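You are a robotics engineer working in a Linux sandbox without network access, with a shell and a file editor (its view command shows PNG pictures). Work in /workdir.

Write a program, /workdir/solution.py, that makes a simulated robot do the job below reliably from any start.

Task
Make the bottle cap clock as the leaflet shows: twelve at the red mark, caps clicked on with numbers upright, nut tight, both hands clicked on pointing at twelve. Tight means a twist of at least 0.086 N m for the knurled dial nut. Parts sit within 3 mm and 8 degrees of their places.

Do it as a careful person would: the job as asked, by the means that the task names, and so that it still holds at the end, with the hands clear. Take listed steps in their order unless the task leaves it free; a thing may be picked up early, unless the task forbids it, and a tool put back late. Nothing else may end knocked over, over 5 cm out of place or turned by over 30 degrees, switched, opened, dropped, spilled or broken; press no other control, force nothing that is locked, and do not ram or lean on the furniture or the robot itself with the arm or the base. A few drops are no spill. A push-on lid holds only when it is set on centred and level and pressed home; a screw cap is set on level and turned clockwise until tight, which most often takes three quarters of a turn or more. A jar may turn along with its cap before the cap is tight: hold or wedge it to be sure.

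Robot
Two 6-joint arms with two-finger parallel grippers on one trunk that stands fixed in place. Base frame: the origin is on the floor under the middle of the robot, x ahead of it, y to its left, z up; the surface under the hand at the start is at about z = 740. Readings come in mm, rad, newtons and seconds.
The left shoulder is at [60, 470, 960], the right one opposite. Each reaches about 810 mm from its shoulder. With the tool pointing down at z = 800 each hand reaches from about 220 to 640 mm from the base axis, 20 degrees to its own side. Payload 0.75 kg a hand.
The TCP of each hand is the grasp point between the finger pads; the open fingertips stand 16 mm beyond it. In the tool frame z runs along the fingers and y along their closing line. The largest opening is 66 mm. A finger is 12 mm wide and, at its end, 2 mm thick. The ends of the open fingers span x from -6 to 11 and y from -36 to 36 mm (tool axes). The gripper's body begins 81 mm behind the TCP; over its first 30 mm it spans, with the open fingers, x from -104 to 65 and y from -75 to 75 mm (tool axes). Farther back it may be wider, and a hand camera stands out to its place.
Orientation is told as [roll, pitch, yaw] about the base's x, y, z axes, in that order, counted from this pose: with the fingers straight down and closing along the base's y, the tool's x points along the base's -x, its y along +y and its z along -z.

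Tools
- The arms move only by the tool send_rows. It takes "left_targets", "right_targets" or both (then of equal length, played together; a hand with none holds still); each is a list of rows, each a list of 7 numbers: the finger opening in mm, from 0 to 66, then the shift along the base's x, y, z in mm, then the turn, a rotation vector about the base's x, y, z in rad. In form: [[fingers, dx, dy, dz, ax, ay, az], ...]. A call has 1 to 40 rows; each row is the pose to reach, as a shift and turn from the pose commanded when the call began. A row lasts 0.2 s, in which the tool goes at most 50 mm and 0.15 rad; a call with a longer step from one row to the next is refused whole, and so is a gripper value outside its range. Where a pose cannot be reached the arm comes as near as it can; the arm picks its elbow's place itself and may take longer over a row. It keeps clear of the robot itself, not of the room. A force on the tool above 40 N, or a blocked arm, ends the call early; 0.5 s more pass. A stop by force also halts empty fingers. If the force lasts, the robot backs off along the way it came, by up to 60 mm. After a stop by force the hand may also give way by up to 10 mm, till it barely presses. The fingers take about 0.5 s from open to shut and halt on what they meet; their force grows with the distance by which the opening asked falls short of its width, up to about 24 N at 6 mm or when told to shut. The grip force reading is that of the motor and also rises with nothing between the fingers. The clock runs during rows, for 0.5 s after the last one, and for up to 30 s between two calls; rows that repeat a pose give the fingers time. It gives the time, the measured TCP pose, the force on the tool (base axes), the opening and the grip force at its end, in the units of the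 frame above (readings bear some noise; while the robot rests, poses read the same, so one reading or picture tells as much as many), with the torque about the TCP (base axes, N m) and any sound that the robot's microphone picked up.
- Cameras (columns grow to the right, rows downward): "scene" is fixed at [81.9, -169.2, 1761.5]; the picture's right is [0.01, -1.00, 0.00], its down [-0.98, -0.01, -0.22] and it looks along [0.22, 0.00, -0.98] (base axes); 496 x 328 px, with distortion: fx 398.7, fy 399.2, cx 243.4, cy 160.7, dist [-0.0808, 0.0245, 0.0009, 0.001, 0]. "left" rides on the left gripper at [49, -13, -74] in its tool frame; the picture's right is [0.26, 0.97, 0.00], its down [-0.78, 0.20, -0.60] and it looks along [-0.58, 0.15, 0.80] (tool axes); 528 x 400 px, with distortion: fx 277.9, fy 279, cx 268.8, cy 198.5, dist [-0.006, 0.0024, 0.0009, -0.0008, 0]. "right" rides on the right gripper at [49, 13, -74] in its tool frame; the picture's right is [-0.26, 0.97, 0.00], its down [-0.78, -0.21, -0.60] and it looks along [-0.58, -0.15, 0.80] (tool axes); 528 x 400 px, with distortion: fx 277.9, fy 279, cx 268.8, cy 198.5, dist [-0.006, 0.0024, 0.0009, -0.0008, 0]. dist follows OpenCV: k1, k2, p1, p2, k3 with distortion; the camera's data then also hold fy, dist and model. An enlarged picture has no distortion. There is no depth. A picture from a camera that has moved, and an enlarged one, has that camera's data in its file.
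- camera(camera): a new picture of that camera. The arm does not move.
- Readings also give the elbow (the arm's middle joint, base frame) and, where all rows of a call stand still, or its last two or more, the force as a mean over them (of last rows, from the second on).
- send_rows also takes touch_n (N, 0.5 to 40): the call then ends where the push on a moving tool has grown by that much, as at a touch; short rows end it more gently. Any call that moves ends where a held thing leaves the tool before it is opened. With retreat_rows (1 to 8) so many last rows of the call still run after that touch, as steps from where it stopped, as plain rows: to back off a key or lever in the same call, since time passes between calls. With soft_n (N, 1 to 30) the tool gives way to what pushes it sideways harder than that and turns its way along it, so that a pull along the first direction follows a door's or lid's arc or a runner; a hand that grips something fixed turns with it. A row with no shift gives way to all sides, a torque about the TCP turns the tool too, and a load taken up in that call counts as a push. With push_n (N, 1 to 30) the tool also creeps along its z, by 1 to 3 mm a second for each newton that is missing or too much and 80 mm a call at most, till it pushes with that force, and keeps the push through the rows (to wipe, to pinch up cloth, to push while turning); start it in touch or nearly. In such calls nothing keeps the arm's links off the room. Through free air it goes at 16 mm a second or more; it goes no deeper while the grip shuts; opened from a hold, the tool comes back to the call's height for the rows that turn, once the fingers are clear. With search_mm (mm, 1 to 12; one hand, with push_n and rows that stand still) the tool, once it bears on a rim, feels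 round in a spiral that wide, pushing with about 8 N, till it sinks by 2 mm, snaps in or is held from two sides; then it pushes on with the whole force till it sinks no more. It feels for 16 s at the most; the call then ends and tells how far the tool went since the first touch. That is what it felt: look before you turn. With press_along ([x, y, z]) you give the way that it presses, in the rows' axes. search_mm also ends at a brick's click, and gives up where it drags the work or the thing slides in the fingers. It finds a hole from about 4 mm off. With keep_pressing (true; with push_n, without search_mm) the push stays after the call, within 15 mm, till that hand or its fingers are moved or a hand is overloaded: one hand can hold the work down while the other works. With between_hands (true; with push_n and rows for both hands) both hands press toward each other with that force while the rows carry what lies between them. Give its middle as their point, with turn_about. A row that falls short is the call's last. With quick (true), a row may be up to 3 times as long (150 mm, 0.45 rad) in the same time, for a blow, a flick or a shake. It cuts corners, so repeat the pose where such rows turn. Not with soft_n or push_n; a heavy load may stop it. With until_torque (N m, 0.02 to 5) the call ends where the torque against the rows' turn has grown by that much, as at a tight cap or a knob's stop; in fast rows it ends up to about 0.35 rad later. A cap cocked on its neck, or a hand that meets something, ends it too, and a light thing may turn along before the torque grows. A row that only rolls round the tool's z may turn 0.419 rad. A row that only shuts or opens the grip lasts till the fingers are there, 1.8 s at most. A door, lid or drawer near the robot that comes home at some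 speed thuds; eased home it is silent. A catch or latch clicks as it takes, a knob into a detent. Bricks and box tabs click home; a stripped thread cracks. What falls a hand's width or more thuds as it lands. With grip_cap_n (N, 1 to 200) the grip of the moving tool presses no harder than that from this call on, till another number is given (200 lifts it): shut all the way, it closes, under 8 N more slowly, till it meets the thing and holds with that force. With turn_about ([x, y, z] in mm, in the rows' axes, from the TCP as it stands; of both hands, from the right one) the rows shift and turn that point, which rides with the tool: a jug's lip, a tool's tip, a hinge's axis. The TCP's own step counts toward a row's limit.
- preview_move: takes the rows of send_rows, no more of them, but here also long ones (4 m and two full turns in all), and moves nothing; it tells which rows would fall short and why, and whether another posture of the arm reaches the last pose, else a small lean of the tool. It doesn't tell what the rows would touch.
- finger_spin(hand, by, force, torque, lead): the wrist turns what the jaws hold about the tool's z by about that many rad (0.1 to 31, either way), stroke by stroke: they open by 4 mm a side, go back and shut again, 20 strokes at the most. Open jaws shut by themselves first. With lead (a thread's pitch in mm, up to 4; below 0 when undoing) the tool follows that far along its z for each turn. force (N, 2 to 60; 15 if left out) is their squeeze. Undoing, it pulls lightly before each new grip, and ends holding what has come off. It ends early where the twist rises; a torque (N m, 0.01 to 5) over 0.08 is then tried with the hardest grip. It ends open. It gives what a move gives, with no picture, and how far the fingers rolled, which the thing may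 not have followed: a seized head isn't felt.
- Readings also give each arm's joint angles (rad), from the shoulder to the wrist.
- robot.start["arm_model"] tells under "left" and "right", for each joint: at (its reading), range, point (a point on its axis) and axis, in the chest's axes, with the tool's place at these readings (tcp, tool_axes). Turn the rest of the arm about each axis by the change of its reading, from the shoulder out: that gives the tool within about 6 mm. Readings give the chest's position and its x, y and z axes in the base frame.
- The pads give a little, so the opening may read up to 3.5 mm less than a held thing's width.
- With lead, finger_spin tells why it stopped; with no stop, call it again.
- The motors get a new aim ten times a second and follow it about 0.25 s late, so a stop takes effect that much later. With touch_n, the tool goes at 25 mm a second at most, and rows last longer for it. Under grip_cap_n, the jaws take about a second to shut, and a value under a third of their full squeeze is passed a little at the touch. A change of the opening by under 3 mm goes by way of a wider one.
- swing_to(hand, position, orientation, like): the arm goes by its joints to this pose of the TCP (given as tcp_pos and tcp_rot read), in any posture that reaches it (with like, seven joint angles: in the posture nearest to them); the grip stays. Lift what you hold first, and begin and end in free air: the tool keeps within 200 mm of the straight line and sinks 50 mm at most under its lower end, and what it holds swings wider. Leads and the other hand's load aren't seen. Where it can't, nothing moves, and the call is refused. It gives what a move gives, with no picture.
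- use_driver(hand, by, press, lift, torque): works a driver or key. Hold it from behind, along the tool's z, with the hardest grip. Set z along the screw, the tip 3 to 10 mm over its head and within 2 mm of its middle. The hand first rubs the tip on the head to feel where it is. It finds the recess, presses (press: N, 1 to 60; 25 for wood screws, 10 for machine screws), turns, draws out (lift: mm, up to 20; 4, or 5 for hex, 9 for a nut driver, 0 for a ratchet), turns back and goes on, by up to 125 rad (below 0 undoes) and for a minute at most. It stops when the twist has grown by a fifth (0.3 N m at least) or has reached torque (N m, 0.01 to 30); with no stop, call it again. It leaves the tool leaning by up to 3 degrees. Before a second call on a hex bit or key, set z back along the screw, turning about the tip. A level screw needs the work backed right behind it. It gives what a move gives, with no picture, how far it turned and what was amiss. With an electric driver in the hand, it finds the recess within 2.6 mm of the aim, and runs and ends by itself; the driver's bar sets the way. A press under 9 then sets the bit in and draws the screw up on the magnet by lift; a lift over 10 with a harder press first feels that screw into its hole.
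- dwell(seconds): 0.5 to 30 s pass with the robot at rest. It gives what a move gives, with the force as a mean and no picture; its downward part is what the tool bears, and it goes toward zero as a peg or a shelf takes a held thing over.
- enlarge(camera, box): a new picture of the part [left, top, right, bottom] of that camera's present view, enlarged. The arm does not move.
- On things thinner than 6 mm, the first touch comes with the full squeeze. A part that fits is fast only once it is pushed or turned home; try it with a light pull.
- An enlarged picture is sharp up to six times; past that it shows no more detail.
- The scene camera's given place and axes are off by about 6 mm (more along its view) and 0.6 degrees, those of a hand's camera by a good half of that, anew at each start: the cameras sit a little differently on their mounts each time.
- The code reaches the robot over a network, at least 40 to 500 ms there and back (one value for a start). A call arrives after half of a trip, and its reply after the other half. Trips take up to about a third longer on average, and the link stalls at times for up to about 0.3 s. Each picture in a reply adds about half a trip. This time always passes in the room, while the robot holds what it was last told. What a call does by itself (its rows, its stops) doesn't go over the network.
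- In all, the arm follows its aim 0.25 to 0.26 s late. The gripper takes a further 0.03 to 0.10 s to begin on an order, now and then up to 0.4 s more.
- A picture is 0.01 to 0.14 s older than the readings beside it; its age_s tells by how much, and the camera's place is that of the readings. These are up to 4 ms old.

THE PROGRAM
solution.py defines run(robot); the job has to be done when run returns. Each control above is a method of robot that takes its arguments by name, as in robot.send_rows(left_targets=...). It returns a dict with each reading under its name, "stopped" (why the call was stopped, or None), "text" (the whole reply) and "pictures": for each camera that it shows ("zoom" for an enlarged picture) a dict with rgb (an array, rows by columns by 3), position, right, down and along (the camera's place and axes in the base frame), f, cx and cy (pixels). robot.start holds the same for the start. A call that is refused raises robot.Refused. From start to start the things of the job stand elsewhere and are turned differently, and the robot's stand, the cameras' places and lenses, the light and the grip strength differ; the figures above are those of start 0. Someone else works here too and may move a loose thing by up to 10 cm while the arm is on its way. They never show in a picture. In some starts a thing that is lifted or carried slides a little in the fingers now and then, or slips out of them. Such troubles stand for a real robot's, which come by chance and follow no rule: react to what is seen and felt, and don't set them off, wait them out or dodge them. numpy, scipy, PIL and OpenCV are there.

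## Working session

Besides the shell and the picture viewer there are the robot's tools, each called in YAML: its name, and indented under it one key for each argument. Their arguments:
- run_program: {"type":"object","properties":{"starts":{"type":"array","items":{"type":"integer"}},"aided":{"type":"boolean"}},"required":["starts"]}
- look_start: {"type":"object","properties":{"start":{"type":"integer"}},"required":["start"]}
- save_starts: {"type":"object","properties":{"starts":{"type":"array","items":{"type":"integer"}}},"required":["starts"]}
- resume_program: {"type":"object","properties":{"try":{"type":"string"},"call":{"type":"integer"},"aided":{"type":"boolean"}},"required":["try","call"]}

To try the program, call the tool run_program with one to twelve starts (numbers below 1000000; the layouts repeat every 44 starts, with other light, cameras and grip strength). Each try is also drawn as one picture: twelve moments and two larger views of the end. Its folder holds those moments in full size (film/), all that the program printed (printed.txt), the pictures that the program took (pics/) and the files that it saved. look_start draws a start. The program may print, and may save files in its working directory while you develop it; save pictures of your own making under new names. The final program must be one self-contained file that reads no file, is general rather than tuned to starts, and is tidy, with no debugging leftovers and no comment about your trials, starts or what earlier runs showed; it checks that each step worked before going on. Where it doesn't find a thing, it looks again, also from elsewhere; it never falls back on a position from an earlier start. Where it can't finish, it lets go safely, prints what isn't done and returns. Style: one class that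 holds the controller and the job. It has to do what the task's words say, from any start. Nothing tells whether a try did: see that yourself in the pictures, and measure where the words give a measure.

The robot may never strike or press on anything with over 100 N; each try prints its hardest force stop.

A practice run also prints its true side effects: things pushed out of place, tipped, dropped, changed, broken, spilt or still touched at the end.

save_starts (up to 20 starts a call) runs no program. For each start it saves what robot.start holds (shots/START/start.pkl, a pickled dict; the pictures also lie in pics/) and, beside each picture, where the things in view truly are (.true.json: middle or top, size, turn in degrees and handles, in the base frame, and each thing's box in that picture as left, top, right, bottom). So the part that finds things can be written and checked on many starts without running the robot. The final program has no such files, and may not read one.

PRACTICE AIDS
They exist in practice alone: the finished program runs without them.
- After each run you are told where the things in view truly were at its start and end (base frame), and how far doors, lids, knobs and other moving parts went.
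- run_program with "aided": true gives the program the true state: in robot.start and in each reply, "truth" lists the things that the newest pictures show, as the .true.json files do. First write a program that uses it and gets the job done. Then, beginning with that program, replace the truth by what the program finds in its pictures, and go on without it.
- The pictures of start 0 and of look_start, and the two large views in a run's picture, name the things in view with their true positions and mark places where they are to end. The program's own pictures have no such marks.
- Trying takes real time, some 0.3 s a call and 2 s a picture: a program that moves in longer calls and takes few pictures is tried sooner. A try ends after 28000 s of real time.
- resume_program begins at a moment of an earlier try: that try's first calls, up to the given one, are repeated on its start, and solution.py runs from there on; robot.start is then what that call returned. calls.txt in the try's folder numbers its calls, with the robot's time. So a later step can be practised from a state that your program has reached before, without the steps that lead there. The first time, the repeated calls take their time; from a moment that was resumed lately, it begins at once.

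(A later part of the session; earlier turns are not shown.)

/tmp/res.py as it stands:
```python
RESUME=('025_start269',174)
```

View /workdir/runs/029_start345/film.png

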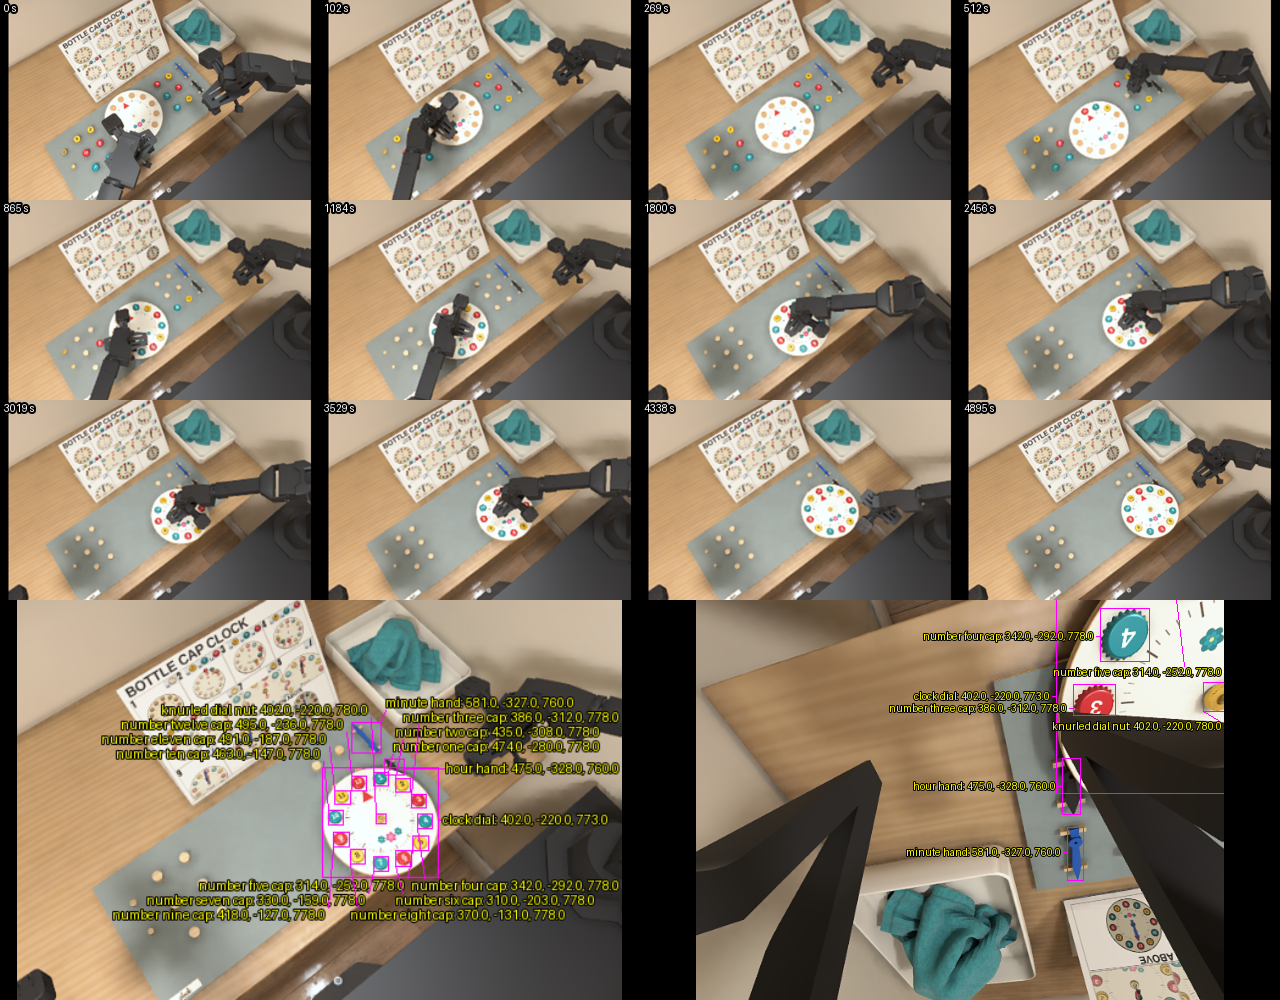

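```bash
cd /workdir && ls runs/029_start345/pics | wc -l; ls runs/029_start345/pics/*.png | sed 's/.*\///' | sort -n | awk '{printf "%s ",$1}' | sed 's/.png//g' | cut -c1-6000; echo; awk '{print $1,$2,$4}' runs/029_start345/calls.txt | awk 'NR%100==0' | tr '\n' ';'; cat res.sh mk.sh; cat dev/dbg.py
```

```text
1372
000_left 000_right 000_scene 007_right 010_zoom 011_right 013_right 016_right 018_right 021_right 024_right 027_right 030_right 032_right 034_zoom 035_right 039_left 042_zoom 043_left 045_left 048_left 050_left 053_left 056_left 059_left 062_left 064_left 066_zoom 067_left 070_left 071_zoom 072_zoom 073_zoom 074_zoom 075_zoom 078_left 079_zoom 080_zoom 081_zoom 082_zoom 086_right 087_zoom 088_zoom 089_zoom 090_zoom 092_zoom 093_zoom 094_zoom 095_zoom 096_zoom 097_zoom 099_right 100_zoom 101_zoom 103_zoom 104_zoom 105_zoom 106_zoom 108_right 109_zoom 110_zoom 111_zoom 112_zoom 113_zoom 114_zoom 116_zoom 117_zoom 118_zoom 120_right 121_zoom 122_zoom 126_left 127_zoom 129_left 131_left 134_left 135_zoom 138_right 141_right 142_zoom 144_right 153_right 157_zoom 162_zoom 175_left 177_zoom 191_zoom 194_zoom 208_right 209_zoom 211_right 212_zoom 227_right 228_zoom 243_right 244_zoom 247_right 255_right 257_zoom 263_zoom 270_right 271_zoom 273_right 274_zoom 288_right 289_zoom 300_right 301_zoom 305_zoom 309_zoom 322_left 324_zoom 336_zoom 343_zoom 351_right 352_zoom 355_right 356_zoom 368_right 369_zoom 379_right 380_zoom 383_zoom 387_zoom 392_right 393_zoom 395_right 396_zoom 400_right 401_zoom 415_right 416_zoom 420_zoom 423_zoom 428_left 429_zoom 433_left 434_zoom 448_left 449_zoom 461_right 462_zoom 466_zoom 471_zoom 475_left 476_zoom 478_left 479_zoom 497_left 498_zoom 502_zoom 508_zoom 524_right 525_zoom 527_right 528_zoom 538_right 539_zoom 549_right 550_zoom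 553_zoom 556_zoom 563_right 564_zoom 566_right 567_zoom 575_right 576_zoom 588_right 589_zoom 593_zoom 597_zoom 602_left 603_zoom 605_left 606_zoom 610_left 611_zoom 621_left 622_zoom 626_zoom 632_zoom 640_right 641_zoom 643_right 644_zoom 652_right 653_zoom 667_left 668_zoom 671_zoom 674_zoom 682_left 683_zoom 685_left 686_zoom 690_left 691_zoom 701_left 702_zoom 707_zoom 710_zoom 717_right 719_zoom 730_zoom 735_zoom 741_left 742_zoom 745_left 746_zoom 753_left 754_zoom 764_left 765_zoom 769_zoom 772_zoom 778_right 780_zoom 793_zoom 797_zoom 813_left 814_zoom 816_left 817_zoom 827_left 828_zoom 842_left 843_zoom 846_zoom 850_zoom 864_left 865_zoom 871_left 872_zoom 883_left 884_zoom 887_zoom 890_zoom 894_left 895_zoom 898_left 899_zoom 920_left 921_zoom 925_right 933_right 935_zoom 939_zoom 952_zoom 965_zoom 981_zoom 1002_zoom 1014_zoom 1040_zoom 1067_zoom 1079_zoom 1090_zoom 1122_zoom 1160_zoom 1182_zoom 1191_zoom 1206_zoom 1228_zoom 1242_zoom 1262_zoom 1279_zoom 1295_zoom 1310_zoom 1324_zoom 1335_zoom 1356_zoom 1373_zoom 1379_right 1381_zoom 1384_zoom 1400_zoom 1413_zoom 1424_zoom 1442_zoom 1453_zoom 1471_zoom 1484_zoom 1495_zoom 1508_zoom 1524_zoom 1537_zoom 1550_zoom 1563_zoom 1576_zoom 1589_zoom 1598_zoom 1624_right 1626_zoom 1629_zoom 1653_zoom 1662_zoom 1680_right 1682_zoom 1687_zoom 1703_zoom 1714_zoom 1728_zoom 1738_zoom 1749_zoom 1763_zoom 1776_zoom 1812_zoom 1831_zoom 1851_zoom 1866_zoom 1875_zoom 1892_zoom 1905_zoom 1942_zoom 1957_zoom 1969_zoom 1980_zoom 2002_zoom 2017_zoom 2037_zoom 2045_zoom 2058_zoom 2069_zoom 2079_right 2081_zoom 2085_zoom 2105_zoom 2112_zoom 2129_zoom 2138_zoom 2146_zoom 2157_zoom 2165_zoom 2177_zoom 2195_zoom 2208_zoom 2228_zoom 2237_zoom 2256_zoom 2268_zoom 2280_zoom 2309_zoom 2334_zoom 2343_zoom 2354_zoom 2363_zoom 2374_zoom 2385_zoom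 2399_zoom 2410_zoom 2425_right 2427_zoom 2430_zoom 2450_zoom 2463_zoom 2483_zoom 2496_zoom 2509_zoom 2521_zoom 2532_zoom 2580_zoom 2590_zoom 2601_zoom 2612_zoom 2623_zoom 2637_zoom 2650_zoom 2661_zoom 2679_zoom 2687_zoom 2698_zoom 2709_zoom 2723_zoom 2743_zoom 2751_zoom 2763_zoom 2773_zoom 2781_right 2784_zoom 2787_zoom 2800_zoom 2810_zoom 2820_zoom 2830_zoom 2842_zoom 2851_zoom 2861_zoom 2870_zoom 2880_zoom 2889_zoom 2901_zoom 2913_zoom 2923_zoom 2938_zoom 2953_zoom 2964_zoom 2975_zoom 2996_zoom 3012_zoom 3024_zoom 3034_zoom 3047_zoom 3058_zoom 3073_zoom 3079_right 3081_zoom 3084_zoom 3095_right 3098_right 3100_right 3101_zoom 3103_zoom 3104_zoom 3105_zoom 3106_zoom 3107_zoom 3108_zoom 3109_zoom 3110_zoom 3111_zoom 3112_zoom 3114_right 3115_zoom 3116_zoom 3117_zoom 3118_zoom 3119_zoom 3120_zoom 3121_zoom 3122_zoom 3123_zoom 3124_zoom 3125_zoom 3127_right 3128_zoom 3129_zoom 3130_zoom 3131_zoom 3132_zoom 3133_zoom 3134_zoom 3135_zoom 3136_zoom 3137_zoom 3138_zoom 3140_right 3141_zoom 3142_zoom 3143_zoom 3144_zoom 3145_zoom 3146_zoom 3147_zoom 3148_zoom 3149_zoom 3151_right 3152_zoom 3153_zoom 3154_zoom 3155_zoom 3156_zoom 3157_zoom 3158_zoom 3159_zoom 3160_zoom 3162_zoom 3164_right 3165_zoom 3166_zoom 3167_zoom 3168_zoom 3169_zoom 3170_zoom 3171_zoom 3172_zoom 3173_zoom 3174_zoom 3176_right 3177_zoom 3178_zoom 3179_zoom 3180_zoom 3181_zoom 3182_zoom 3183_zoom 3184_zoom 3185_zoom 3186_zoom 3188_right 3189_zoom 3190_zoom 3191_zoom 3192_zoom 3193_zoom 3194_zoom 3195_zoom 3196_zoom 3198_right 3199_zoom 3200_zoom 3201_zoom 3202_zoom 3203_zoom 3204_zoom 3205_zoom 3206_zoom 3207_zoom 3209_right 3210_zoom 3211_zoom 3212_zoom 3213_zoom 3214_zoom 3215_zoom 3216_zoom 3217_zoom 3219_right 3220_zoom 3221_zoom 3222_zoom 3223_zoom 3224_zoom 3225_zoom 3226_zoom 3227_zoom 3228_zoom 3229_zoom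 3231_right 3232_zoom 3233_zoom 3234_zoom 3235_zoom 3236_zoom 3237_zoom 3238_zoom 3239_zoom 3240_zoom 3242_right 3243_zoom 3244_zoom 3245_zoom 3246_zoom 3248_zoom 3249_zoom 3250_zoom 3251_zoom 3252_zoom 3254_right 3255_zoom 3256_zoom 3257_zoom 3258_zoom 3259_zoom 3260_zoom 3261_zoom 3262_zoom 3264_right 3265_zoom 3266_zoom 3267_zoom 3268_zoom 3269_zoom 3270_zoom 3271_zoom 3272_zoom 3273_zoom 3275_right 3276_zoom 3277_zoom 3278_zoom 3279_zoom 3280_zoom 3281_zoom 3282_zoom 3283_zoom 3285_right 3286_zoom 3287_zoom 3288_zoom 3289_zoom 3290_zoom 3291_zoom 3292_zoom 3293_zoom 3294_zoom 3296_right 3297_zoom 3298_zoom 3299_zoom 3300_zoom 3301_zoom 3302_zoom 3303_zoom 3304_zoom 3305_zoom 3307_right 3308_zoom 3309_zoom 3310_zoom 3311_zoom 3312_zoom 3313_zoom 3314_zoom 3315_zoom 3316_zoom 3319_right 3320_zoom 3321_zoom 3322_zoom 3323_zoom 3324_zoom 3325_zoom 3326_zoom 3328_right 3329_zoom 3330_zoom 3331_z

100 173.8 camera;200 316.6 send_rows;300 457.5 send_rows;400 577.7 send_rows;500 710.8 send_rows;600 843.4 send_rows;700 981.0 send_rows;800 1111.2 send_rows;900 1262.0 send_rows;1000 1440.3 send_rows;1100 1569.2 send_rows;1200 1683.7 enlarge;1300 1798.4 send_rows;1400 1924.4 send_rows;1500 2038.8 send_rows;1600 2169.7 send_rows;1700 2295.5 send_rows;1800 2415.4 send_rows;1900 2533.8 send_rows;2000 2652.3 send_rows;2100 2785.9 send_rows;2200 2908.4 send_rows;2300 3031.7 enlarge;2400 3160.5 send_rows;2500 3272.5 send_rows;2600 3392.5 send_rows;2700 3509.2 send_rows;2800 3638.4 send_rows;2900 3753.9 send_rows;3000 3874.5 send_rows;3100 4164.8 enlarge;3200 4449.9 enlarge;3300 4785.6 enlarge;#!/bin/bash
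# res.sh RUN CALL extras...
cd /workdir; r=$1; n=$2; shift 2; echo "RESUME=('$r',$n)" > /tmp/res.py; ./mk.sh dev/dbg.py "$@" /tmp/res.py; rm -f trace.txt
#!/bin/bash
cd /workdir; cat src/[0-9]*.py "$@" > solution.py; python3 -c "import solution"

import pickle, time as _time, os
np.set_printoptions(precision=2,suppress=True,linewidth=200)
LOUD=('SETBACK','END'); LOG=[]; SPY=None; OUT=open('trace.txt','w',buffering=1)
def say(*a,loud=False):
    print(*a,file=OUT)
    if loud: print(*a)
def debug(tag,*a,view=None,arm=None,part=None,fit=None,**kw):
    if tag is not None: say(f'{SPY.t:.0f}s #{SPY.n}',tag,*[round(float(x),2) if isinstance(x,float) else x for x in a],loud=tag in LOUD)
    if view is not None:
        c=SPY.c; pic=dict(SPY.pic); pic['rgb']=cv2.imencode('.png',pic['rgb'])[1]
        LOG.append(dict(tag=tag or ('part' if part else 'survey'),n=SPY.n,pic=pic,C=c.camera(arm,view),mount=c.mount(arm),D=c.dial(),width=arm.width,arm=arm.name,name=part and part.name,F=fit and fit.frame,counts=fit and fit.counts,**kw))
class Spy:
    def __init__(s,rb): s.rb=rb; s.start=rb.start; s.Refused=rb.Refused; s.n=0; s.pic=None; s.t=0; s.truth=None; s.replies=[]; s.c=None
    def __getattr__(s,name):
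        def call(**kw):
            r=getattr(s.rb,name)(**kw); s.n+=1; s.t=r.get('time',s.t)
            if r.get('pictures'): s.pic=list(r['pictures'].values())[0]
            if r.get('truth'): s.truth=r['truth']
            s.replies.append((name,{k:v for k,v in kw.items()},{k:v for k,v in r.items() if k not in('pictures','truth')}))
            ex=[l for l in r['text'].split('\n') if not l.startswith(('left_','right_','chest','time','taken','stops so far')) and 'joints allow' not in l and 'of its own' not in l]
            if (ex or r['stopped']): say(f'  [{s.n}] {name}',ex)
            return r
        return call
def snapshot(c):
    d={k:v for k,v in c.__dict__.items() if k not in('robot','reply')}; outs=[p.outline for p in c.parts]
    for p in c.parts: p.outline=None
    pickle.dump(d,open(f'state_{SPY.n}.pkl','wb'))
    for p,o in zip(c.parts,outs): p.outline=o
def restore(rb,run,n):
    c=ClockBuilder.__new__(ClockBuilder); c.__dict__.update(pickle.load(open(f'/workdir/runs/{run}/state_{n}.pkl','rb'))); c.robot=rb; rb.n=n
    for p,f in zip(c.parts,make_parts()):
        for k,v in f.__dict__.items():
            if k not in('pose','done','stand','lost_at','presses','clicked'): setattr(p,k,v)
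    c.pin.heights=(0,0,0)
    return c
_assemble=ClockBuilder.assemble
def _asm(c,part):
    snapshot(c); debug('=====',part.name); _assemble(c,part)
ClockBuilder.assemble=_asm
RESUME=None
def run(robot):
    global SPY
    SPY=rb=Spy(robot); rb.c=c=restore(rb,*RESUME) if RESUME else ClockBuilder(rb)
    try: body(c,rb)
    finally: pickle.dump(LOG,open('log.pkl','wb')); pickle.dump(rb.replies,open('replies.pkl','wb'))
```

```bash
cd /workdir && python - <<'E'
import cv2,numpy as np
ids="895 899 921 935 939 952 965 981 1002 1014 1040 1067 1079 1090 1122 1160 1182 1191 1206 1228 1242 1262 1279 1295 1310 1324 1335 1356 1373 1384 1598 1629 2069 2410 3073 3084".split()
t=[]
for i in ids:
    im=cv2.resize(cv2.imread(f'runs/029_start345/pics/{i}_zoom.png'),(264,200)); cv2.putText(im,i,(4,18),0,0.6,(255,0,0),2); t.append(im)
cv2.imwrite('v/n345.png',np.vstack([np.hstack(t[k:k+6]) for k in range(0,36,6)]))
E
sed -n 905,1075p runs/029_start345/calls.txt | awk '{printf "%s:%s:%s ",$1,$2,substr($4,1,4)}'; head -3 runs/029_start345/calls.txt; cat runs/029_start345/pics/952_zoom.json
```

```text
905:1273.1:send 906:1281.6:send 907:1283.0:send 908:1283.1:enla 909:1284.4:send 910:1285.6:send 911:1286.8:send 912:1287.9:send 913:1289.1:send 914:1290.3:send 915:1291.5:send 916:1294.4:send 917:1297.4:send 918:1300.4:send 919:1303.4:send 920:1304.4:send 921:1305.5:send 922:1314.1:send 923:1315.5:send 924:1315.6:enla 925:1316.9:send 926:1318.0:send 927:1319.2:send 928:1320.4:send 929:1321.5:send 930:1322.7:send 931:1323.9:send 932:1325.1:send 933:1326.2:send 934:1327.4:send 935:1328.8:send 936:1331.8:send 937:1334.8:send 938:1337.8:send 939:1340.7:send 940:1341.7:send 941:1342.9:send 942:1351.5:send 943:1352.8:send 944:1352.9:enla 945:1354.3:send 946:1355.5:send 947:1356.6:send 948:1357.8:send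 949:1359.0:send 950:1360.2:send 951:1363.1:send 952:1366.1:send 953:1369.1:send 954:1370.3:send 955:1376.9:send 956:1376.9:enla 957:1378.2:send 958:1379.4:send 959:1380.6:send 960:1381.8:send 961:1382.9:send 962:1384.1:send 963:1385.5:send 964:1386.9:send 965:1388.2:send 966:1389.6:send 967:1391.0:send 968:1392.4:send 969:1393.7:send 970:1395.1:send 971:1396.5:send 972:1397.9:send 973:1399.3:send 974:1400.6:send 975:1402.2:send 976:1403.6:send 977:1405.0:send 978:1406.2:send 979:1414.8:send 980:1416.1:send 981:1416.2:enla 982:1417.5:send 983:1418.7:send 984:1419.8:send 985:1421.0:send 986:1422.2:send 987:1423.4:send 988:1424.6:send 989:1425.8:send 990:1426.9:send 991:1428.1:send 992:1429.3:send 993:1430.5:send 994:1432.0:send 995:1433.4:send 996:1434.8:send 997:1436.2:send 998:1437.5:send 999:1438.9:send 1000:1440.3:send 1001:1441.7:send 1002:1443.1:send 1003:1444.4:send 1004:1445.8:send 1005:1447.2:send 1006:1448.9:send 1007:1456.8:send 1008:1456.9:enla 1009:1458.2:send 1010:1459.4:send 1011:1460.5:send 1012:1461.9:send 1013:1463.3:send 1014:1464.7:send 1015:1466.0:send 1016:1467.4:send 1017:1468.6:send 1018:1472.4:send 1019:1472.5:enla 1020:1473.8:send 1021:1474.9:send 1022:1476.1:send 1023:1477.5:send 1024:1478.9:send 1025:1480.2:send 1026:1481.6:send 1027:1483.0:send 1028:1484.2:send 1029:1488.0:send 1030:1488.1:enla 1031:1489.3:send 1032:1490.6:send 1033:1491.8:send 1034:1493.0:send 1035:1494.2:send 1036:1495.3:send 1037:1496.5:send 1038:1497.9:send 1039:1499.3:send 1040:1500.6:send 1041:1502.0:send 1042:1503.4:send 1043:1504.8:send 1044:1505.5:send 1045:1506.3:send 1046:1507.1:send 1047:1508.5:send 1048:1509.2:send 1049:1510.0:send 1050:1510.8:send 1051:1512.2:send 1052:1512.9:send 1053:1513.7:send 1054:1514.5:send 1055:1515.9:send 1056:1517.2:send 1057:1518.0:send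 1058:1518.8:send 1059:1519.5:send 1060:1520.7:send 1061:1527.3:send 1062:1527.4:enla 1063:1528.6:send 1064:1529.8:send 1065:1531.0:send 1066:1532.4:send 1067:1533.1:send 1068:1533.9:send 1069:1534.7:send 1070:1535.8:send 1071:1536.6:send 1072:1537.4:send 1073:1538.2:send 1074:1539.3:send 1075:1540.7:send 1 0.8 s swing_to
2 4.2 s send_rows
3 5.0 s swing_to
{"position": [502.9, -61.1, 867.4], "right": [0.0081, -0.9997, 0.0243], "down": [-0.793, 0.0084, 0.6091], "along": [-0.6092, -0.0241, -0.7927], "f": 1101.2, "cx": 308.6, "cy": 357.8, "age_s": 0.052}
```

View /workdir/v/n345.png

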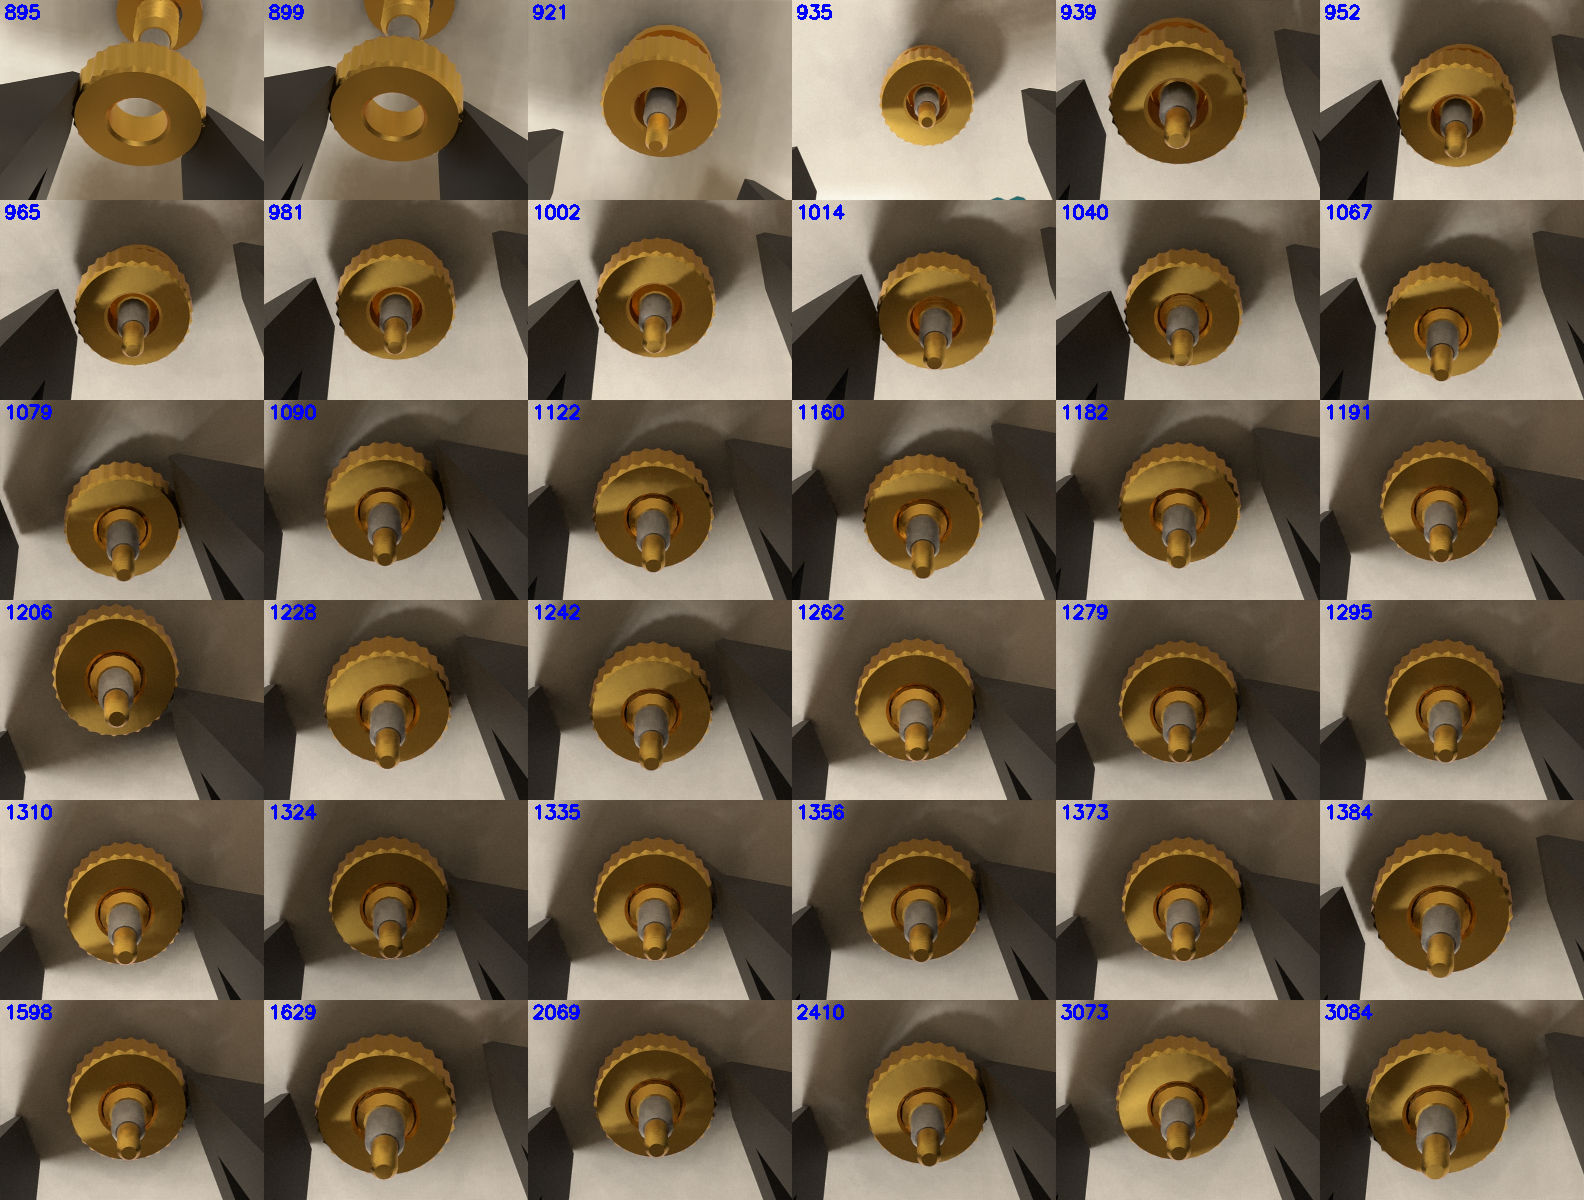

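```bash
cd /workdir && python - <<'E'
L=[l.split() for l in open('runs/029_start345/calls.txt')]
t=[float(l[1]) for l in L]
out=''
for i in range(860,1700):
    k=L[i][3]
    if k!='send_rows': out+=f'\n{L[i][0]} {k[:3]}: '
    else: out+=f'{t[i]-t[i-1]:.1f} '
print(out)
E
```

```text
1.6 1.1 1.8 
864 cam: 
865 enl: 1.6 4.2 4.6 
869 cam: 1.8 1.3 1.3 3.8 1.2 1.6 1.9 
877 cam: 7.5 
879 enl: 1.6 1.6 1.1 
883 enl: 1.3 1.1 1.2 1.2 3.0 2.9 3.0 3.0 1.2 8.6 1.4 
895 enl: 1.3 1.1 1.2 1.2 3.0 3.0 2.9 3.0 1.0 1.2 8.5 1.4 
908 enl: 1.3 1.2 1.2 1.1 1.2 1.2 1.2 2.9 3.0 3.0 3.0 1.0 1.1 8.6 1.4 
924 enl: 1.3 1.1 1.2 1.2 1.1 1.2 1.2 1.2 1.1 1.2 1.4 3.0 3.0 3.0 2.9 1.0 1.2 8.6 1.3 
944 enl: 1.4 1.2 1.1 1.2 1.2 1.2 2.9 3.0 3.0 1.2 6.6 
956 enl: 1.3 1.2 1.2 1.2 1.1 1.2 1.4 1.4 1.3 1.4 1.4 1.4 1.3 1.4 1.4 1.4 1.4 1.3 1.6 1.4 1.4 1.2 8.6 1.3 
981 enl: 1.3 1.2 1.1 1.2 1.2 1.2 1.2 1.2 1.1 1.2 1.2 1.2 1.5 1.4 1.4 1.4 1.3 1.4 1.4 1.4 1.4 1.3 1.4 1.4 1.7 7.9 
1008 enl: 1.3 1.2 1.1 1.4 1.4 1.4 1.3 1.4 1.2 3.8 
1019 enl: 1.3 1.1 1.2 1.4 1.4 1.3 1.4 1.4 1.2 3.8 
1030 enl: 1.2 1.3 1.2 1.2 1.2 1.1 1.2 1.4 1.4 1.3 1.4 1.4 1.4 0.7 0.8 0.8 1.4 0.7 0.8 0.8 1.4 0.7 0.8 0.8 1.4 1.3 0.8 0.8 0.7 1.2 6.6 
1062 enl: 1.2 1.2 1.2 1.4 0.7 0.8 0.8 1.1 0.8 0.8 0.8 1.1 1.4 0.8 0.8 0.7 1.4 1.4 0.7 0.8 0.8 1.4 0.7 0.8 0.8 1.4 1.3 0.8 0.8 0.7 1.0 0.8 0.8 0.8 1.1 6.6 
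1099 enl: 1.2 1.2 1.4 0.8 0.7 0.8 1.6 1.4 0.8 0.8 0.7 1.2 0.8 0.8 0.7 1.4 0.8 0.8 0.7 1.2 3.8 
1121 enl: 1.5 1.1 1.2 1.2 1.4 1.3 1.2 2.4 
1130 enl: 1.2 1.2 1.2 1.4 1.2 1.1 1.2 1.4 1.4 0.8 0.7 0.8 1.2 2.3 
1145 enl: 1.4 1.2 1.2 1.1 1.2 1.2 1.2 1.2 1.1 1.2 1.2 1.2 1.1 1.4 1.4 0.8 0.7 0.8 1.2 2.4 
1166 enl: 1.2 1.2 1.1 1.3 1.2 1.2 1.4 1.4 0.8 0.8 0.8 1.1 2.4 
1180 enl: 1.2 1.2 1.2 1.2 1.1 1.2 1.2 1.2 1.2 1.1 1.2 1.2 1.4 1.4 0.7 0.8 0.8 1.1 2.4 
1200 enl: 1.3 1.1 1.2 1.2 1.3 1.1 1.2 1.2 1.2 1.4 1.4 0.8 0.8 0.8 1.1 2.4 
1217 enl: 1.2 1.2 1.3 1.2 1.1 1.2 1.2 1.4 1.3 0.8 0.8 0.8 1.1 2.4 
1232 enl: 1.2 1.3 1.1 1.4 1.2 1.2 1.2 1.3 1.4 0.8 0.8 0.7 1.2 2.4 
1247 enl: 1.2 1.2 1.2 1.2 1.1 1.4 1.4 1.4 0.7 0.8 0.8 1.1 2.4 
1261 enl: 1.2 1.2 1.2 1.3 1.4 0.8 0.8 0.7 1.2 2.4 
1272 enl: 1.2 1.2 1.1 1.2 1.2 1.1 1.2 1.2 1.2 1.2 1.1 1.2 1.2 1.3 1.4 0.8 0.8 0.7 1.2 2.4 
1293 enl: 1.2 1.2 1.1 1.2 1.4 1.1 1.2 1.2 1.4 1.4 0.8 0.8 0.8 1.2 2.3 
1309 enl: 1.3 1.1 1.2 1.8 7.0 
1315 cam: 8.3 
1317 enl: 1.4 1.6 
1320 enl: 1.2 1.2 1.4 1.3 1.1 1.2 1.2 1.2 1.3 1.4 0.8 0.8 0.7 1.2 2.4 
1336 enl: 1.2 1.2 1.3 1.2 1.1 1.4 1.4 0.8 0.8 0.7 1.2 2.4 
1349 enl: 1.3 1.2 1.2 1.4 1.3 0.8 0.8 0.8 1.1 2.4 
1360 enl: 1.3 1.1 1.2 1.2 1.4 1.3 0.8 0.8 0.8 1.3 1.4 0.8 0.8 0.7 1.2 3.8 
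1377 enl: 1.2 1.2 1.2 1.3 1.4 0.8 0.8 0.7 1.2 2.4 
1388 enl: 1.2 1.2 1.2 1.2 1.2 1.1 1.2 1.2 1.1 1.4 1.4 0.8 0.7 0.8 1.2 1.2 2.4 
1406 enl: 1.3 1.2 1.1 1.2 1.2 1.4 1.3 0.8 0.8 0.8 1.1 2.4 
1419 enl: 1.2 1.2 1.4 1.3 1.4 0.8 0.8 0.7 1.2 2.4 
1430 enl: 1.3 1.2 1.2 1.2 1.1 1.4 1.4 0.8 0.8 0.7 1.2 2.4 
1443 enl: 1.3 1.2 1.1 1.2 1.2 1.2 1.1 1.2 1.2 1.2 1.4 1.3 1.4 1.2 2.4 
1459 enl: 1.3 1.1 1.2 1.4 1.4 1.3 0.8 0.8 0.8 1.1 2.4 
1471 enl: 1.3 1.2 1.2 1.1 1.2 1.4 1.3 0.8 0.8 0.8 1.1 2.4 
1484 enl: 1.3 1.1 1.2 1.2 1.2 1.3 1.4 0.8 0.8 0.7 1.2 2.4 
1497 enl: 1.2 1.2 1.2 1.3 1.4 1.4 0.7 0.8 0.8 1.4 1.1 3.8 
1510 enl: 1.2 1.2 1.2 1.2 1.2 1.1 1.4 1.2 1.4 1.3 1.2 2.4 
1523 enl: 1.3 1.2 1.1 1.2 1.4 1.4 1.1 2.4 
1532 enl: 1.3 1.1 1.2 1.2 1.2 1.1 1.2 1.2 1.2 1.2 1.1 1.2 1.4 1.4 1.3 0.8 0.8 0.8 1.7 1.4 1.7 
1554 swi: 1.4 4.4 
1557 cam: 8.1 
1559 enl: 1.4 1.6 
1562 enl: 1.3 1.2 1.1 1.2 1.2 1.2 1.4 0.7 0.8 0.8 1.3 0.8 0.8 0.8 1.4 1.4 1.3 1.4 0.8 0.8 0.8 1.1 5.2 
1586 enl: 1.2 1.2 1.2 1.4 1.3 1.4 1.2 3.8 
1595 enl: 1.3 1.1 1.2 1.2 1.1 1.2 1.2 1.2 1.3 1.4 1.4 1.4 1.7 1.4 1.8 
1611 swi: 2.9 
1613 cam: 7.9 
1615 enl: 1.5 1.2 1.1 1.6 
1620 enl: 1.3 1.2 1.2 1.2 1.1 1.2 1.4 1.4 0.7 0.8 0.8 1.2 1.1 2.4 
1635 enl: 1.3 1.2 1.2 1.3 0.8 0.8 0.7 1.4 1.2 2.3 
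1646 enl: 1.3 1.1 1.2 1.2 1.1 1.4 1.4 0.8 0.8 0.7 1.4 1.2 2.4 
1660 enl: 1.3 1.1 1.2 1.3 1.2 1.4 1.5 1.7 2.4 
1670 enl: 1.2 1.2 1.3 1.4 0.8 0.8 0.7 1.4 1.2 2.4 
1681 enl: 1.3 1.1 1.2 1.2 1.2 1.3 0.8 0.8 0.8 1.3 1.4 1.2 3.8 
1695 enl: 1.3 1.2 1.1 1.2 1.4 
```

```bash
cd /workdir && cat dev/full.py; for r in runs/025_start*; do echo $r $(grep -c ' stroke ' $r/trace.txt) $(grep ' stroke ' $r/trace.txt | tail -4 | awk '{printf "[h %s tw %s idle %s] ",$4,$5,$6}'); done;  for r in runs/024_start*; do echo $r $(grep -c ' stroke ' $r/trace.txt) $(grep ' stroke ' $r/trace.txt | tail -4 | awk '{printf "[h %s tw %s idle %s] ",$4,$5,$6}'); done
```

```text
def body(c,rb): c.build()
runs/025_start266 9 [h 2.28 tw 0 idle 0.05] [h 1.69 tw 0 idle 0.05] [h 0.88 tw 0.12 idle 0.05] [h 0.05 tw 0.13 idle 0.06]
runs/025_start269 8 [h 2.44 tw 0 idle 0.06] [h 2.06 tw 0 idle 0.06] [h 1.44 tw 0 idle 0.06] [h 0.96 tw 0.14 idle 0.06]
runs/025_start271 8 [h 2.71 tw 0 idle 0.05] [h 1.56 tw 0 idle 0.06] [h 1.31 tw 0 idle 0.06] [h 0.54 tw 0.14 idle 0.06]
runs/025_start272 12 [h 0.85 tw 0.11 idle 0.08] [h 0.35 tw 0.08 idle 0.08] [h 0.18 tw 0.12 idle 0.08] [h 0.72 tw 0.11 idle 0.08]
runs/025_start274 9 [h 2.16 tw 0 idle 0.06] [h 1.29 tw 0 idle 0.06] [h 1.08 tw 0.04 idle 0.06] [h 0.36 tw 0.17 idle 0.06]
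runs/025_start278 11 [h 1.67 tw 0 idle 0.06] [h 1.0 tw 0 idle 0.06] [h 0.91 tw 0.03 idle 0.06] [h 0.22 tw 0.17 idle 0.06]
runs/025_start279 17 [h -0.44 tw 0.08 idle 0.06] [h -0.55 tw 0.12 idle 0.06] [h -0.32 tw 0.12 idle 0.06] [h -0.43 tw 0.11 idle 0.06]
runs/025_start285 9 [h 1.81 tw 0.03 idle 0.07] [h 1.42 tw 0 idle 0.07] [h 0.92 tw 0 idle 0.07] [h 0.24 tw 0.15 idle 0.07]
runs/025_start286 11 [h 0.14 tw 0.09 idle 0.06] [h -0.31 tw 0.1 idle 0.06] [h 0.09 tw 0.12 idle 0.06] [h -0.13 tw 0.14 idle 0.06]
runs/025_start287 11 [h 1.36 tw 0 idle 0.05] [h 0.43 tw 0.11 idle 0.06] [h 0.09 tw 0.11 idle 0.06] [h -0.51 tw 0.13 idle 0.06]
runs/025_start288 9 [h 2.12 tw 0 idle 0.07] [h 1.22 tw 0 idle 0.07] [h 0.45 tw 0.12 idle 0.07] [h 0.07 tw 0.13 idle 0.07]
runs/025_start289 8 [h 3.02 tw 0 idle 0.06] [h 1.97 tw 0 idle 0.06] [h 1.06 tw 0 idle 0.07] [h 0.7 tw 0.15 idle 0.07]
runs/024_start220 10 [h 1.97 tw 0 idle 0.07] [h 1.94 tw 0 idle 0.07] [h 1.28 tw 0 idle 0.06] [h 0.71 tw 0.13 idle 0.07]
runs/024_start221 18 [h -0.17 tw 0.07 idle 0.07] [h 0.11 tw 0.1 idle 0.08] [h -0.15 tw 0.12 idle 0.08] [h 0.17 tw 0.1 idle 0.09]
runs/024_start223 11 [h 0.58 tw 0 idle 0.06] [h 0.03 tw 0.05 idle 0.06] [h -0.45 tw 0.08 idle 0.06] [h -0.72 tw 0.12 idle 0.06]
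runs/024_start226 11 [h 2.02 tw 0 idle 0.07] [h 1.52 tw 0 idle 0.06] [h 0.96 tw 0 idle 0.06] [h 0.41 tw 0.13 idle 0.06]
runs/024_start229 8 [h 2.35 tw 0 idle 0.05] [h 1.88 tw 0 idle 0.06] [h 0.86 tw 0 idle 0.06] [h 0.52 tw 0.14 idle 0.07]
runs/024_start231 8 [h 2.36 tw 0 idle 0.06] [h 2.41 tw 0.05 idle 0.06] [h 1.79 tw 0 idle 0.06] [h 1.18 tw 0.18 idle 0.07]
runs/024_start233 10 [h 1.02 tw 0 idle 0.08] [h 0.48 tw 0.12 idle 0.08] [h -0.4 tw 0.11 idle 0.08] [h -0.51 tw 0.15 idle 0.08]
runs/024_start238 14 [h 0.43 tw 0.11 idle 0.06] [h 0.13 tw 0.12 idle 0.06] [h -0.08 tw 0.09 idle 0.06] [h -0.31 tw 0.12 idle 0.06]
runs/024_start247 8 [h 2.96 tw 0 idle 0.05] [h 2.25 tw 0 idle 0.05] [h 1.53 tw 0 idle 0.05] [h 1.16 tw 0.13 idle 0.05]
runs/024_start252 10 [h 0.98 tw 0 idle 0.05] [h 0.32 tw 0 idle 0.05] [h -0.31 tw 0.11 idle 0.05] [h -0.86 tw 0.15 idle 0.05]
runs/024_start257 8 [h 2.05 tw 0 idle 0.07] [h 1.5 tw 0 idle 0.07] [h 0.58 tw 0 idle 0.07] [h -0.13 tw 0.17 idle 0.07]
runs/024_start263 8 [h 2.47 tw 0 idle 0.06] [h 1.75 tw 0 idle 0.06] [h 1.07 tw 0 idle 0.06] [h 0.72 tw 0.17 idle 0.06]
```

```bash
cd /workdir && awk '/===== nut/{f=1} /===== hour/{f=0} f' runs/025_start279/trace.txt | grep -E "twist|stroke|unsettled" | tail -90 | cut -c1-90
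```

```text
2049s #1064    twist 2.6 -0.03 18.3 [-0.71 -2.28 -1.15]
2049s #1064  stroke 2.17 0 0.06
2073s #1075    twist -2.2 0.0 18.3 [-0.61  0.21 -0.26]
2075s #1076    twist -1.85 -0.01 18.3 [-0.63  0.57 -0.07]
2077s #1077    twist -1.5 -0.01 18.3 [-0.65  0.76 -0.28]
2079s #1078    twist -1.15 0.01 18.3 [-0.58  0.69 -0.16]
2080s #1079    twist -0.8 0.0 18.3 [-0.4   0.67 -0.43]
2082s #1080    twist -0.45 0.0 18.3 [-0.53  0.04 -0.31]
2084s #1081    twist -0.1 0.02 18.3 [-0.29  0.07 -0.45]
2086s #1082    twist 0.25 -0.01 18.3 [ 0.06 -0.24 -0.63]
2088s #1083    twist 0.6 0.0 18.3 [-0.16 -0.82 -0.77]
2090s #1084    twist 0.95 -0.01 18.3 [ 0.02 -1.59 -0.81]
2091s #1085    twist 1.3 0.0 18.3 [ 0.12 -1.82 -0.81]
2093s #1086    twist 1.65 0.02 18.3 [-0.1  -2.28 -1.02]
2095s #1087    twist 2.0 0.0 18.3 [-0.17 -2.55 -0.88]
2095s #1087  stroke 1.77 0 0.06
2114s #1095    twist -2.19 -0.01 18.6 [0.03 0.13 0.05]
2116s #1096    twist -1.84 0.0 18.6 [-0.14  0.36 -0.14]
2118s #1097    twist -1.49 -0.04 18.6 [-0.13  0.32  0.  ]
2119s #1098    twist -1.14 -0.01 18.6 [-0.3  -0.   -0.01]
2121s #1099    twist -0.79 -0.01 18.6 [ 0.04  0.11 -0.2 ]
2123s #1100    twist -0.44 0.01 18.3 [-0.33  0.33 -0.45]
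2125s #1101    twist -0.09 -0.02 18.3 [-0.17 -0.46 -0.28]
2126s #1102    twist 0.26 0.03 18.3 [-0.09 -0.49 -0.43]
2128s #1103    twist 0.61 0.02 18.3 [-0.09 -0.81 -0.38]
2130s #1104    twist 0.96 -0.01 18.3 [-0.05 -1.14 -0.73]
2132s #1105    twist 1.31 -0.01 18.3 [ 0.03 -1.25 -0.63]
2134s #1106    twist 1.66 0.0 18.3 [ 0.11 -1.52 -0.93]
2136s #1107    twist 2.01 -0.01 18.3 [ 0.07 -1.68 -1.18]
2137s #1108    twist 2.36 0.03 18.3 [ 0.01 -1.7  -0.99]
2139s #1109    twist 2.6 -0.02 18.3 [-0.15 -1.79 -1.06]
2139s #1109  stroke 1.25 0 0.06
2159s #1117    twist -2.19 0.03 18.6 [ 0.15  0.16 -0.07]
2161s #1118    twist -1.84 -0.05 18.6 [-0.36  0.51 -0.17]
2162s #1119    twist -1.49 -0.01 18.6 [-0.25  0.45 -0.01]
2164s #1120    twist -1.14 0.0 18.3 [-0.53  0.06 -0.05]
2166s #1121    twist -0.79 -0.04 18.3 [-0.56  0.17 -0.33]
2168s #1122    twist -0.44 -0.05 18.3 [-0.34  0.13 -0.31]
2170s #1123    twist -0.09 -0.03 18.3 [-0.44 -0.59 -0.64]
2171s #1124    twist 0.26 0.04 18.3 [ 0.03 -0.92 -0.63]
2177s #1128    twist 0.61 0.04 18.3 [ 0.06 -1.12 -0.61]
2182s #1132    twist 0.96 0.06 18.9 [-0.41 -1.13 -0.72]
2184s #1133    twist 1.31 -0.05 18.6 [-0.99 -1.13 -0.86]
2189s #1137    twist 1.66 0.08 18.9 [-0.91 -0.87 -1.12]
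2191s #1138    twist 1.9 0.04 18.6 [-1.27 -0.82 -1.2 ]
2196s #1142    twist 2.25 0.07 18.9 [-1.1  -0.27 -1.54]
2198s #1143    twist 2.51 0.03 18.9 [-1.02 -0.56 -1.69]
2200s #1144    twist 2.6 -0.01 18.6 [-0.78 -1.12 -1.67]
2200s #1144  stroke 0.11 0.08 0.06
2232s #1160    twist -2.2 0.07 18.6 [-0.99  0.13 -0.16]
2233s #1161    twist -1.92 0.04 18.9 [-1.43  0.88 -0.41]
2239s #1165    twist -1.57 0.09 18.6 [-3.04  2.07 -0.19]
2239s #1165  stroke -0.34 0.09 0.06
2262s #1179    twist -2.19 0.08 18.6 [ 0.1   0.68 -0.15]
2267s #1183    twist -1.98 0.08 18.9 [-0.57  0.9  -0.55]
2269s #1184    twist -1.75 0.0 18.3 [-1.33  1.55 -0.93]
2274s #1188    twist -1.4 0.08 18.9 [-1.31  1.22 -0.85]
2276s #1189    twist -1.17 0.03 18.9 [-0.86  1.03 -0.91]
2281s #1193    twist -0.82 0.09 18.6 [-0.22  0.3  -0.94]
2286s #1197    twist -0.64 0.07 18.9 [-0.13  0.43 -0.99]
2288s #1198    twist -0.37 -0.01 18.6 [ 0.16 -0.37 -1.35]
2293s #1202    twist -0.02 0.09 18.9 [-0.33 -2.39 -1.33]
2298s #1206    twist 0.16 0.07 18.9 [-0.92 -3.37 -1.48]
2298s #1206  stroke -0.45 0.09 0.06
2318s #1216    twist -2.19 -0.02 18.3 [-1.46  0.46 -0.35]
2323s #1220    twist -1.84 0.08 18.9 [-2.3   1.27 -0.88]
2323s #1220  stroke -0.04 0.08 0.06
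2338s #1229    twist -2.19 0.04 18.6 [-1.23  0.47 -0.49]
2344s #1233    twist -1.84 0.05 18.9 [-2.48  1.38 -0.59]
2344s #1233  stroke -0.01 0.05 0.06
2358s #1241    twist -2.19 -0.01 18.6 [-0.63 -0.08 -0.83]
2363s #1245    twist -1.84 0.07 18.9 [-1.3   0.43 -1.13]
2368s #1249    twist -1.57 0.03 18.6 [-2.64  0.95 -0.9 ]
2368s #1249  stroke -0.13 0.07 0.06
2383s #1257    twist -2.2 -0.01 18.6 [-1.17  0.33 -0.27]
2389s #1261    twist -1.85 0.08 18.9 [-1.07  0.85 -0.95]
2394s #1265    twist -1.62 0.05 18.9 [-2.44  0.95 -0.78]
2394s #1265  stroke -0.44 0.08 0.06
2406s #1271    twist -2.2 0.05 18.6 [-0.34  0.23 -1.07]
2411s #1275    twist -1.85 0.12 18.9 [ 0.26 -0.31 -1.07]
2416s #1279    twist -1.79 0.06 18.9 [ 0.78 -0.43 -1.06]
2421s #1283    twist -1.48 0.02 18.6 [ 1.45 -2.13 -0.86]
2421s #1283  stroke -0.55 0.12 0.06
2434s #1290    twist -2.2 0.05 18.9 [-1.72  0.79 -0.21]
2440s #1294    twist -1.85 0.12 18.3 [-3.08  2.39 -0.49]
2440s #1294  stroke -0.32 0.12 0.06
2450s #1300    twist -2.2 0.05 18.9 [-0.44  0.25 -0.01]
2456s #1304    twist -1.85 0.11 18.3 [-1.81  0.89 -0.32]
2461s #1308    twist -1.75 0.11 18.9 [-2.31  1.35 -0.32]
2461s #1308  stroke -0.43 0.11 0.06
```

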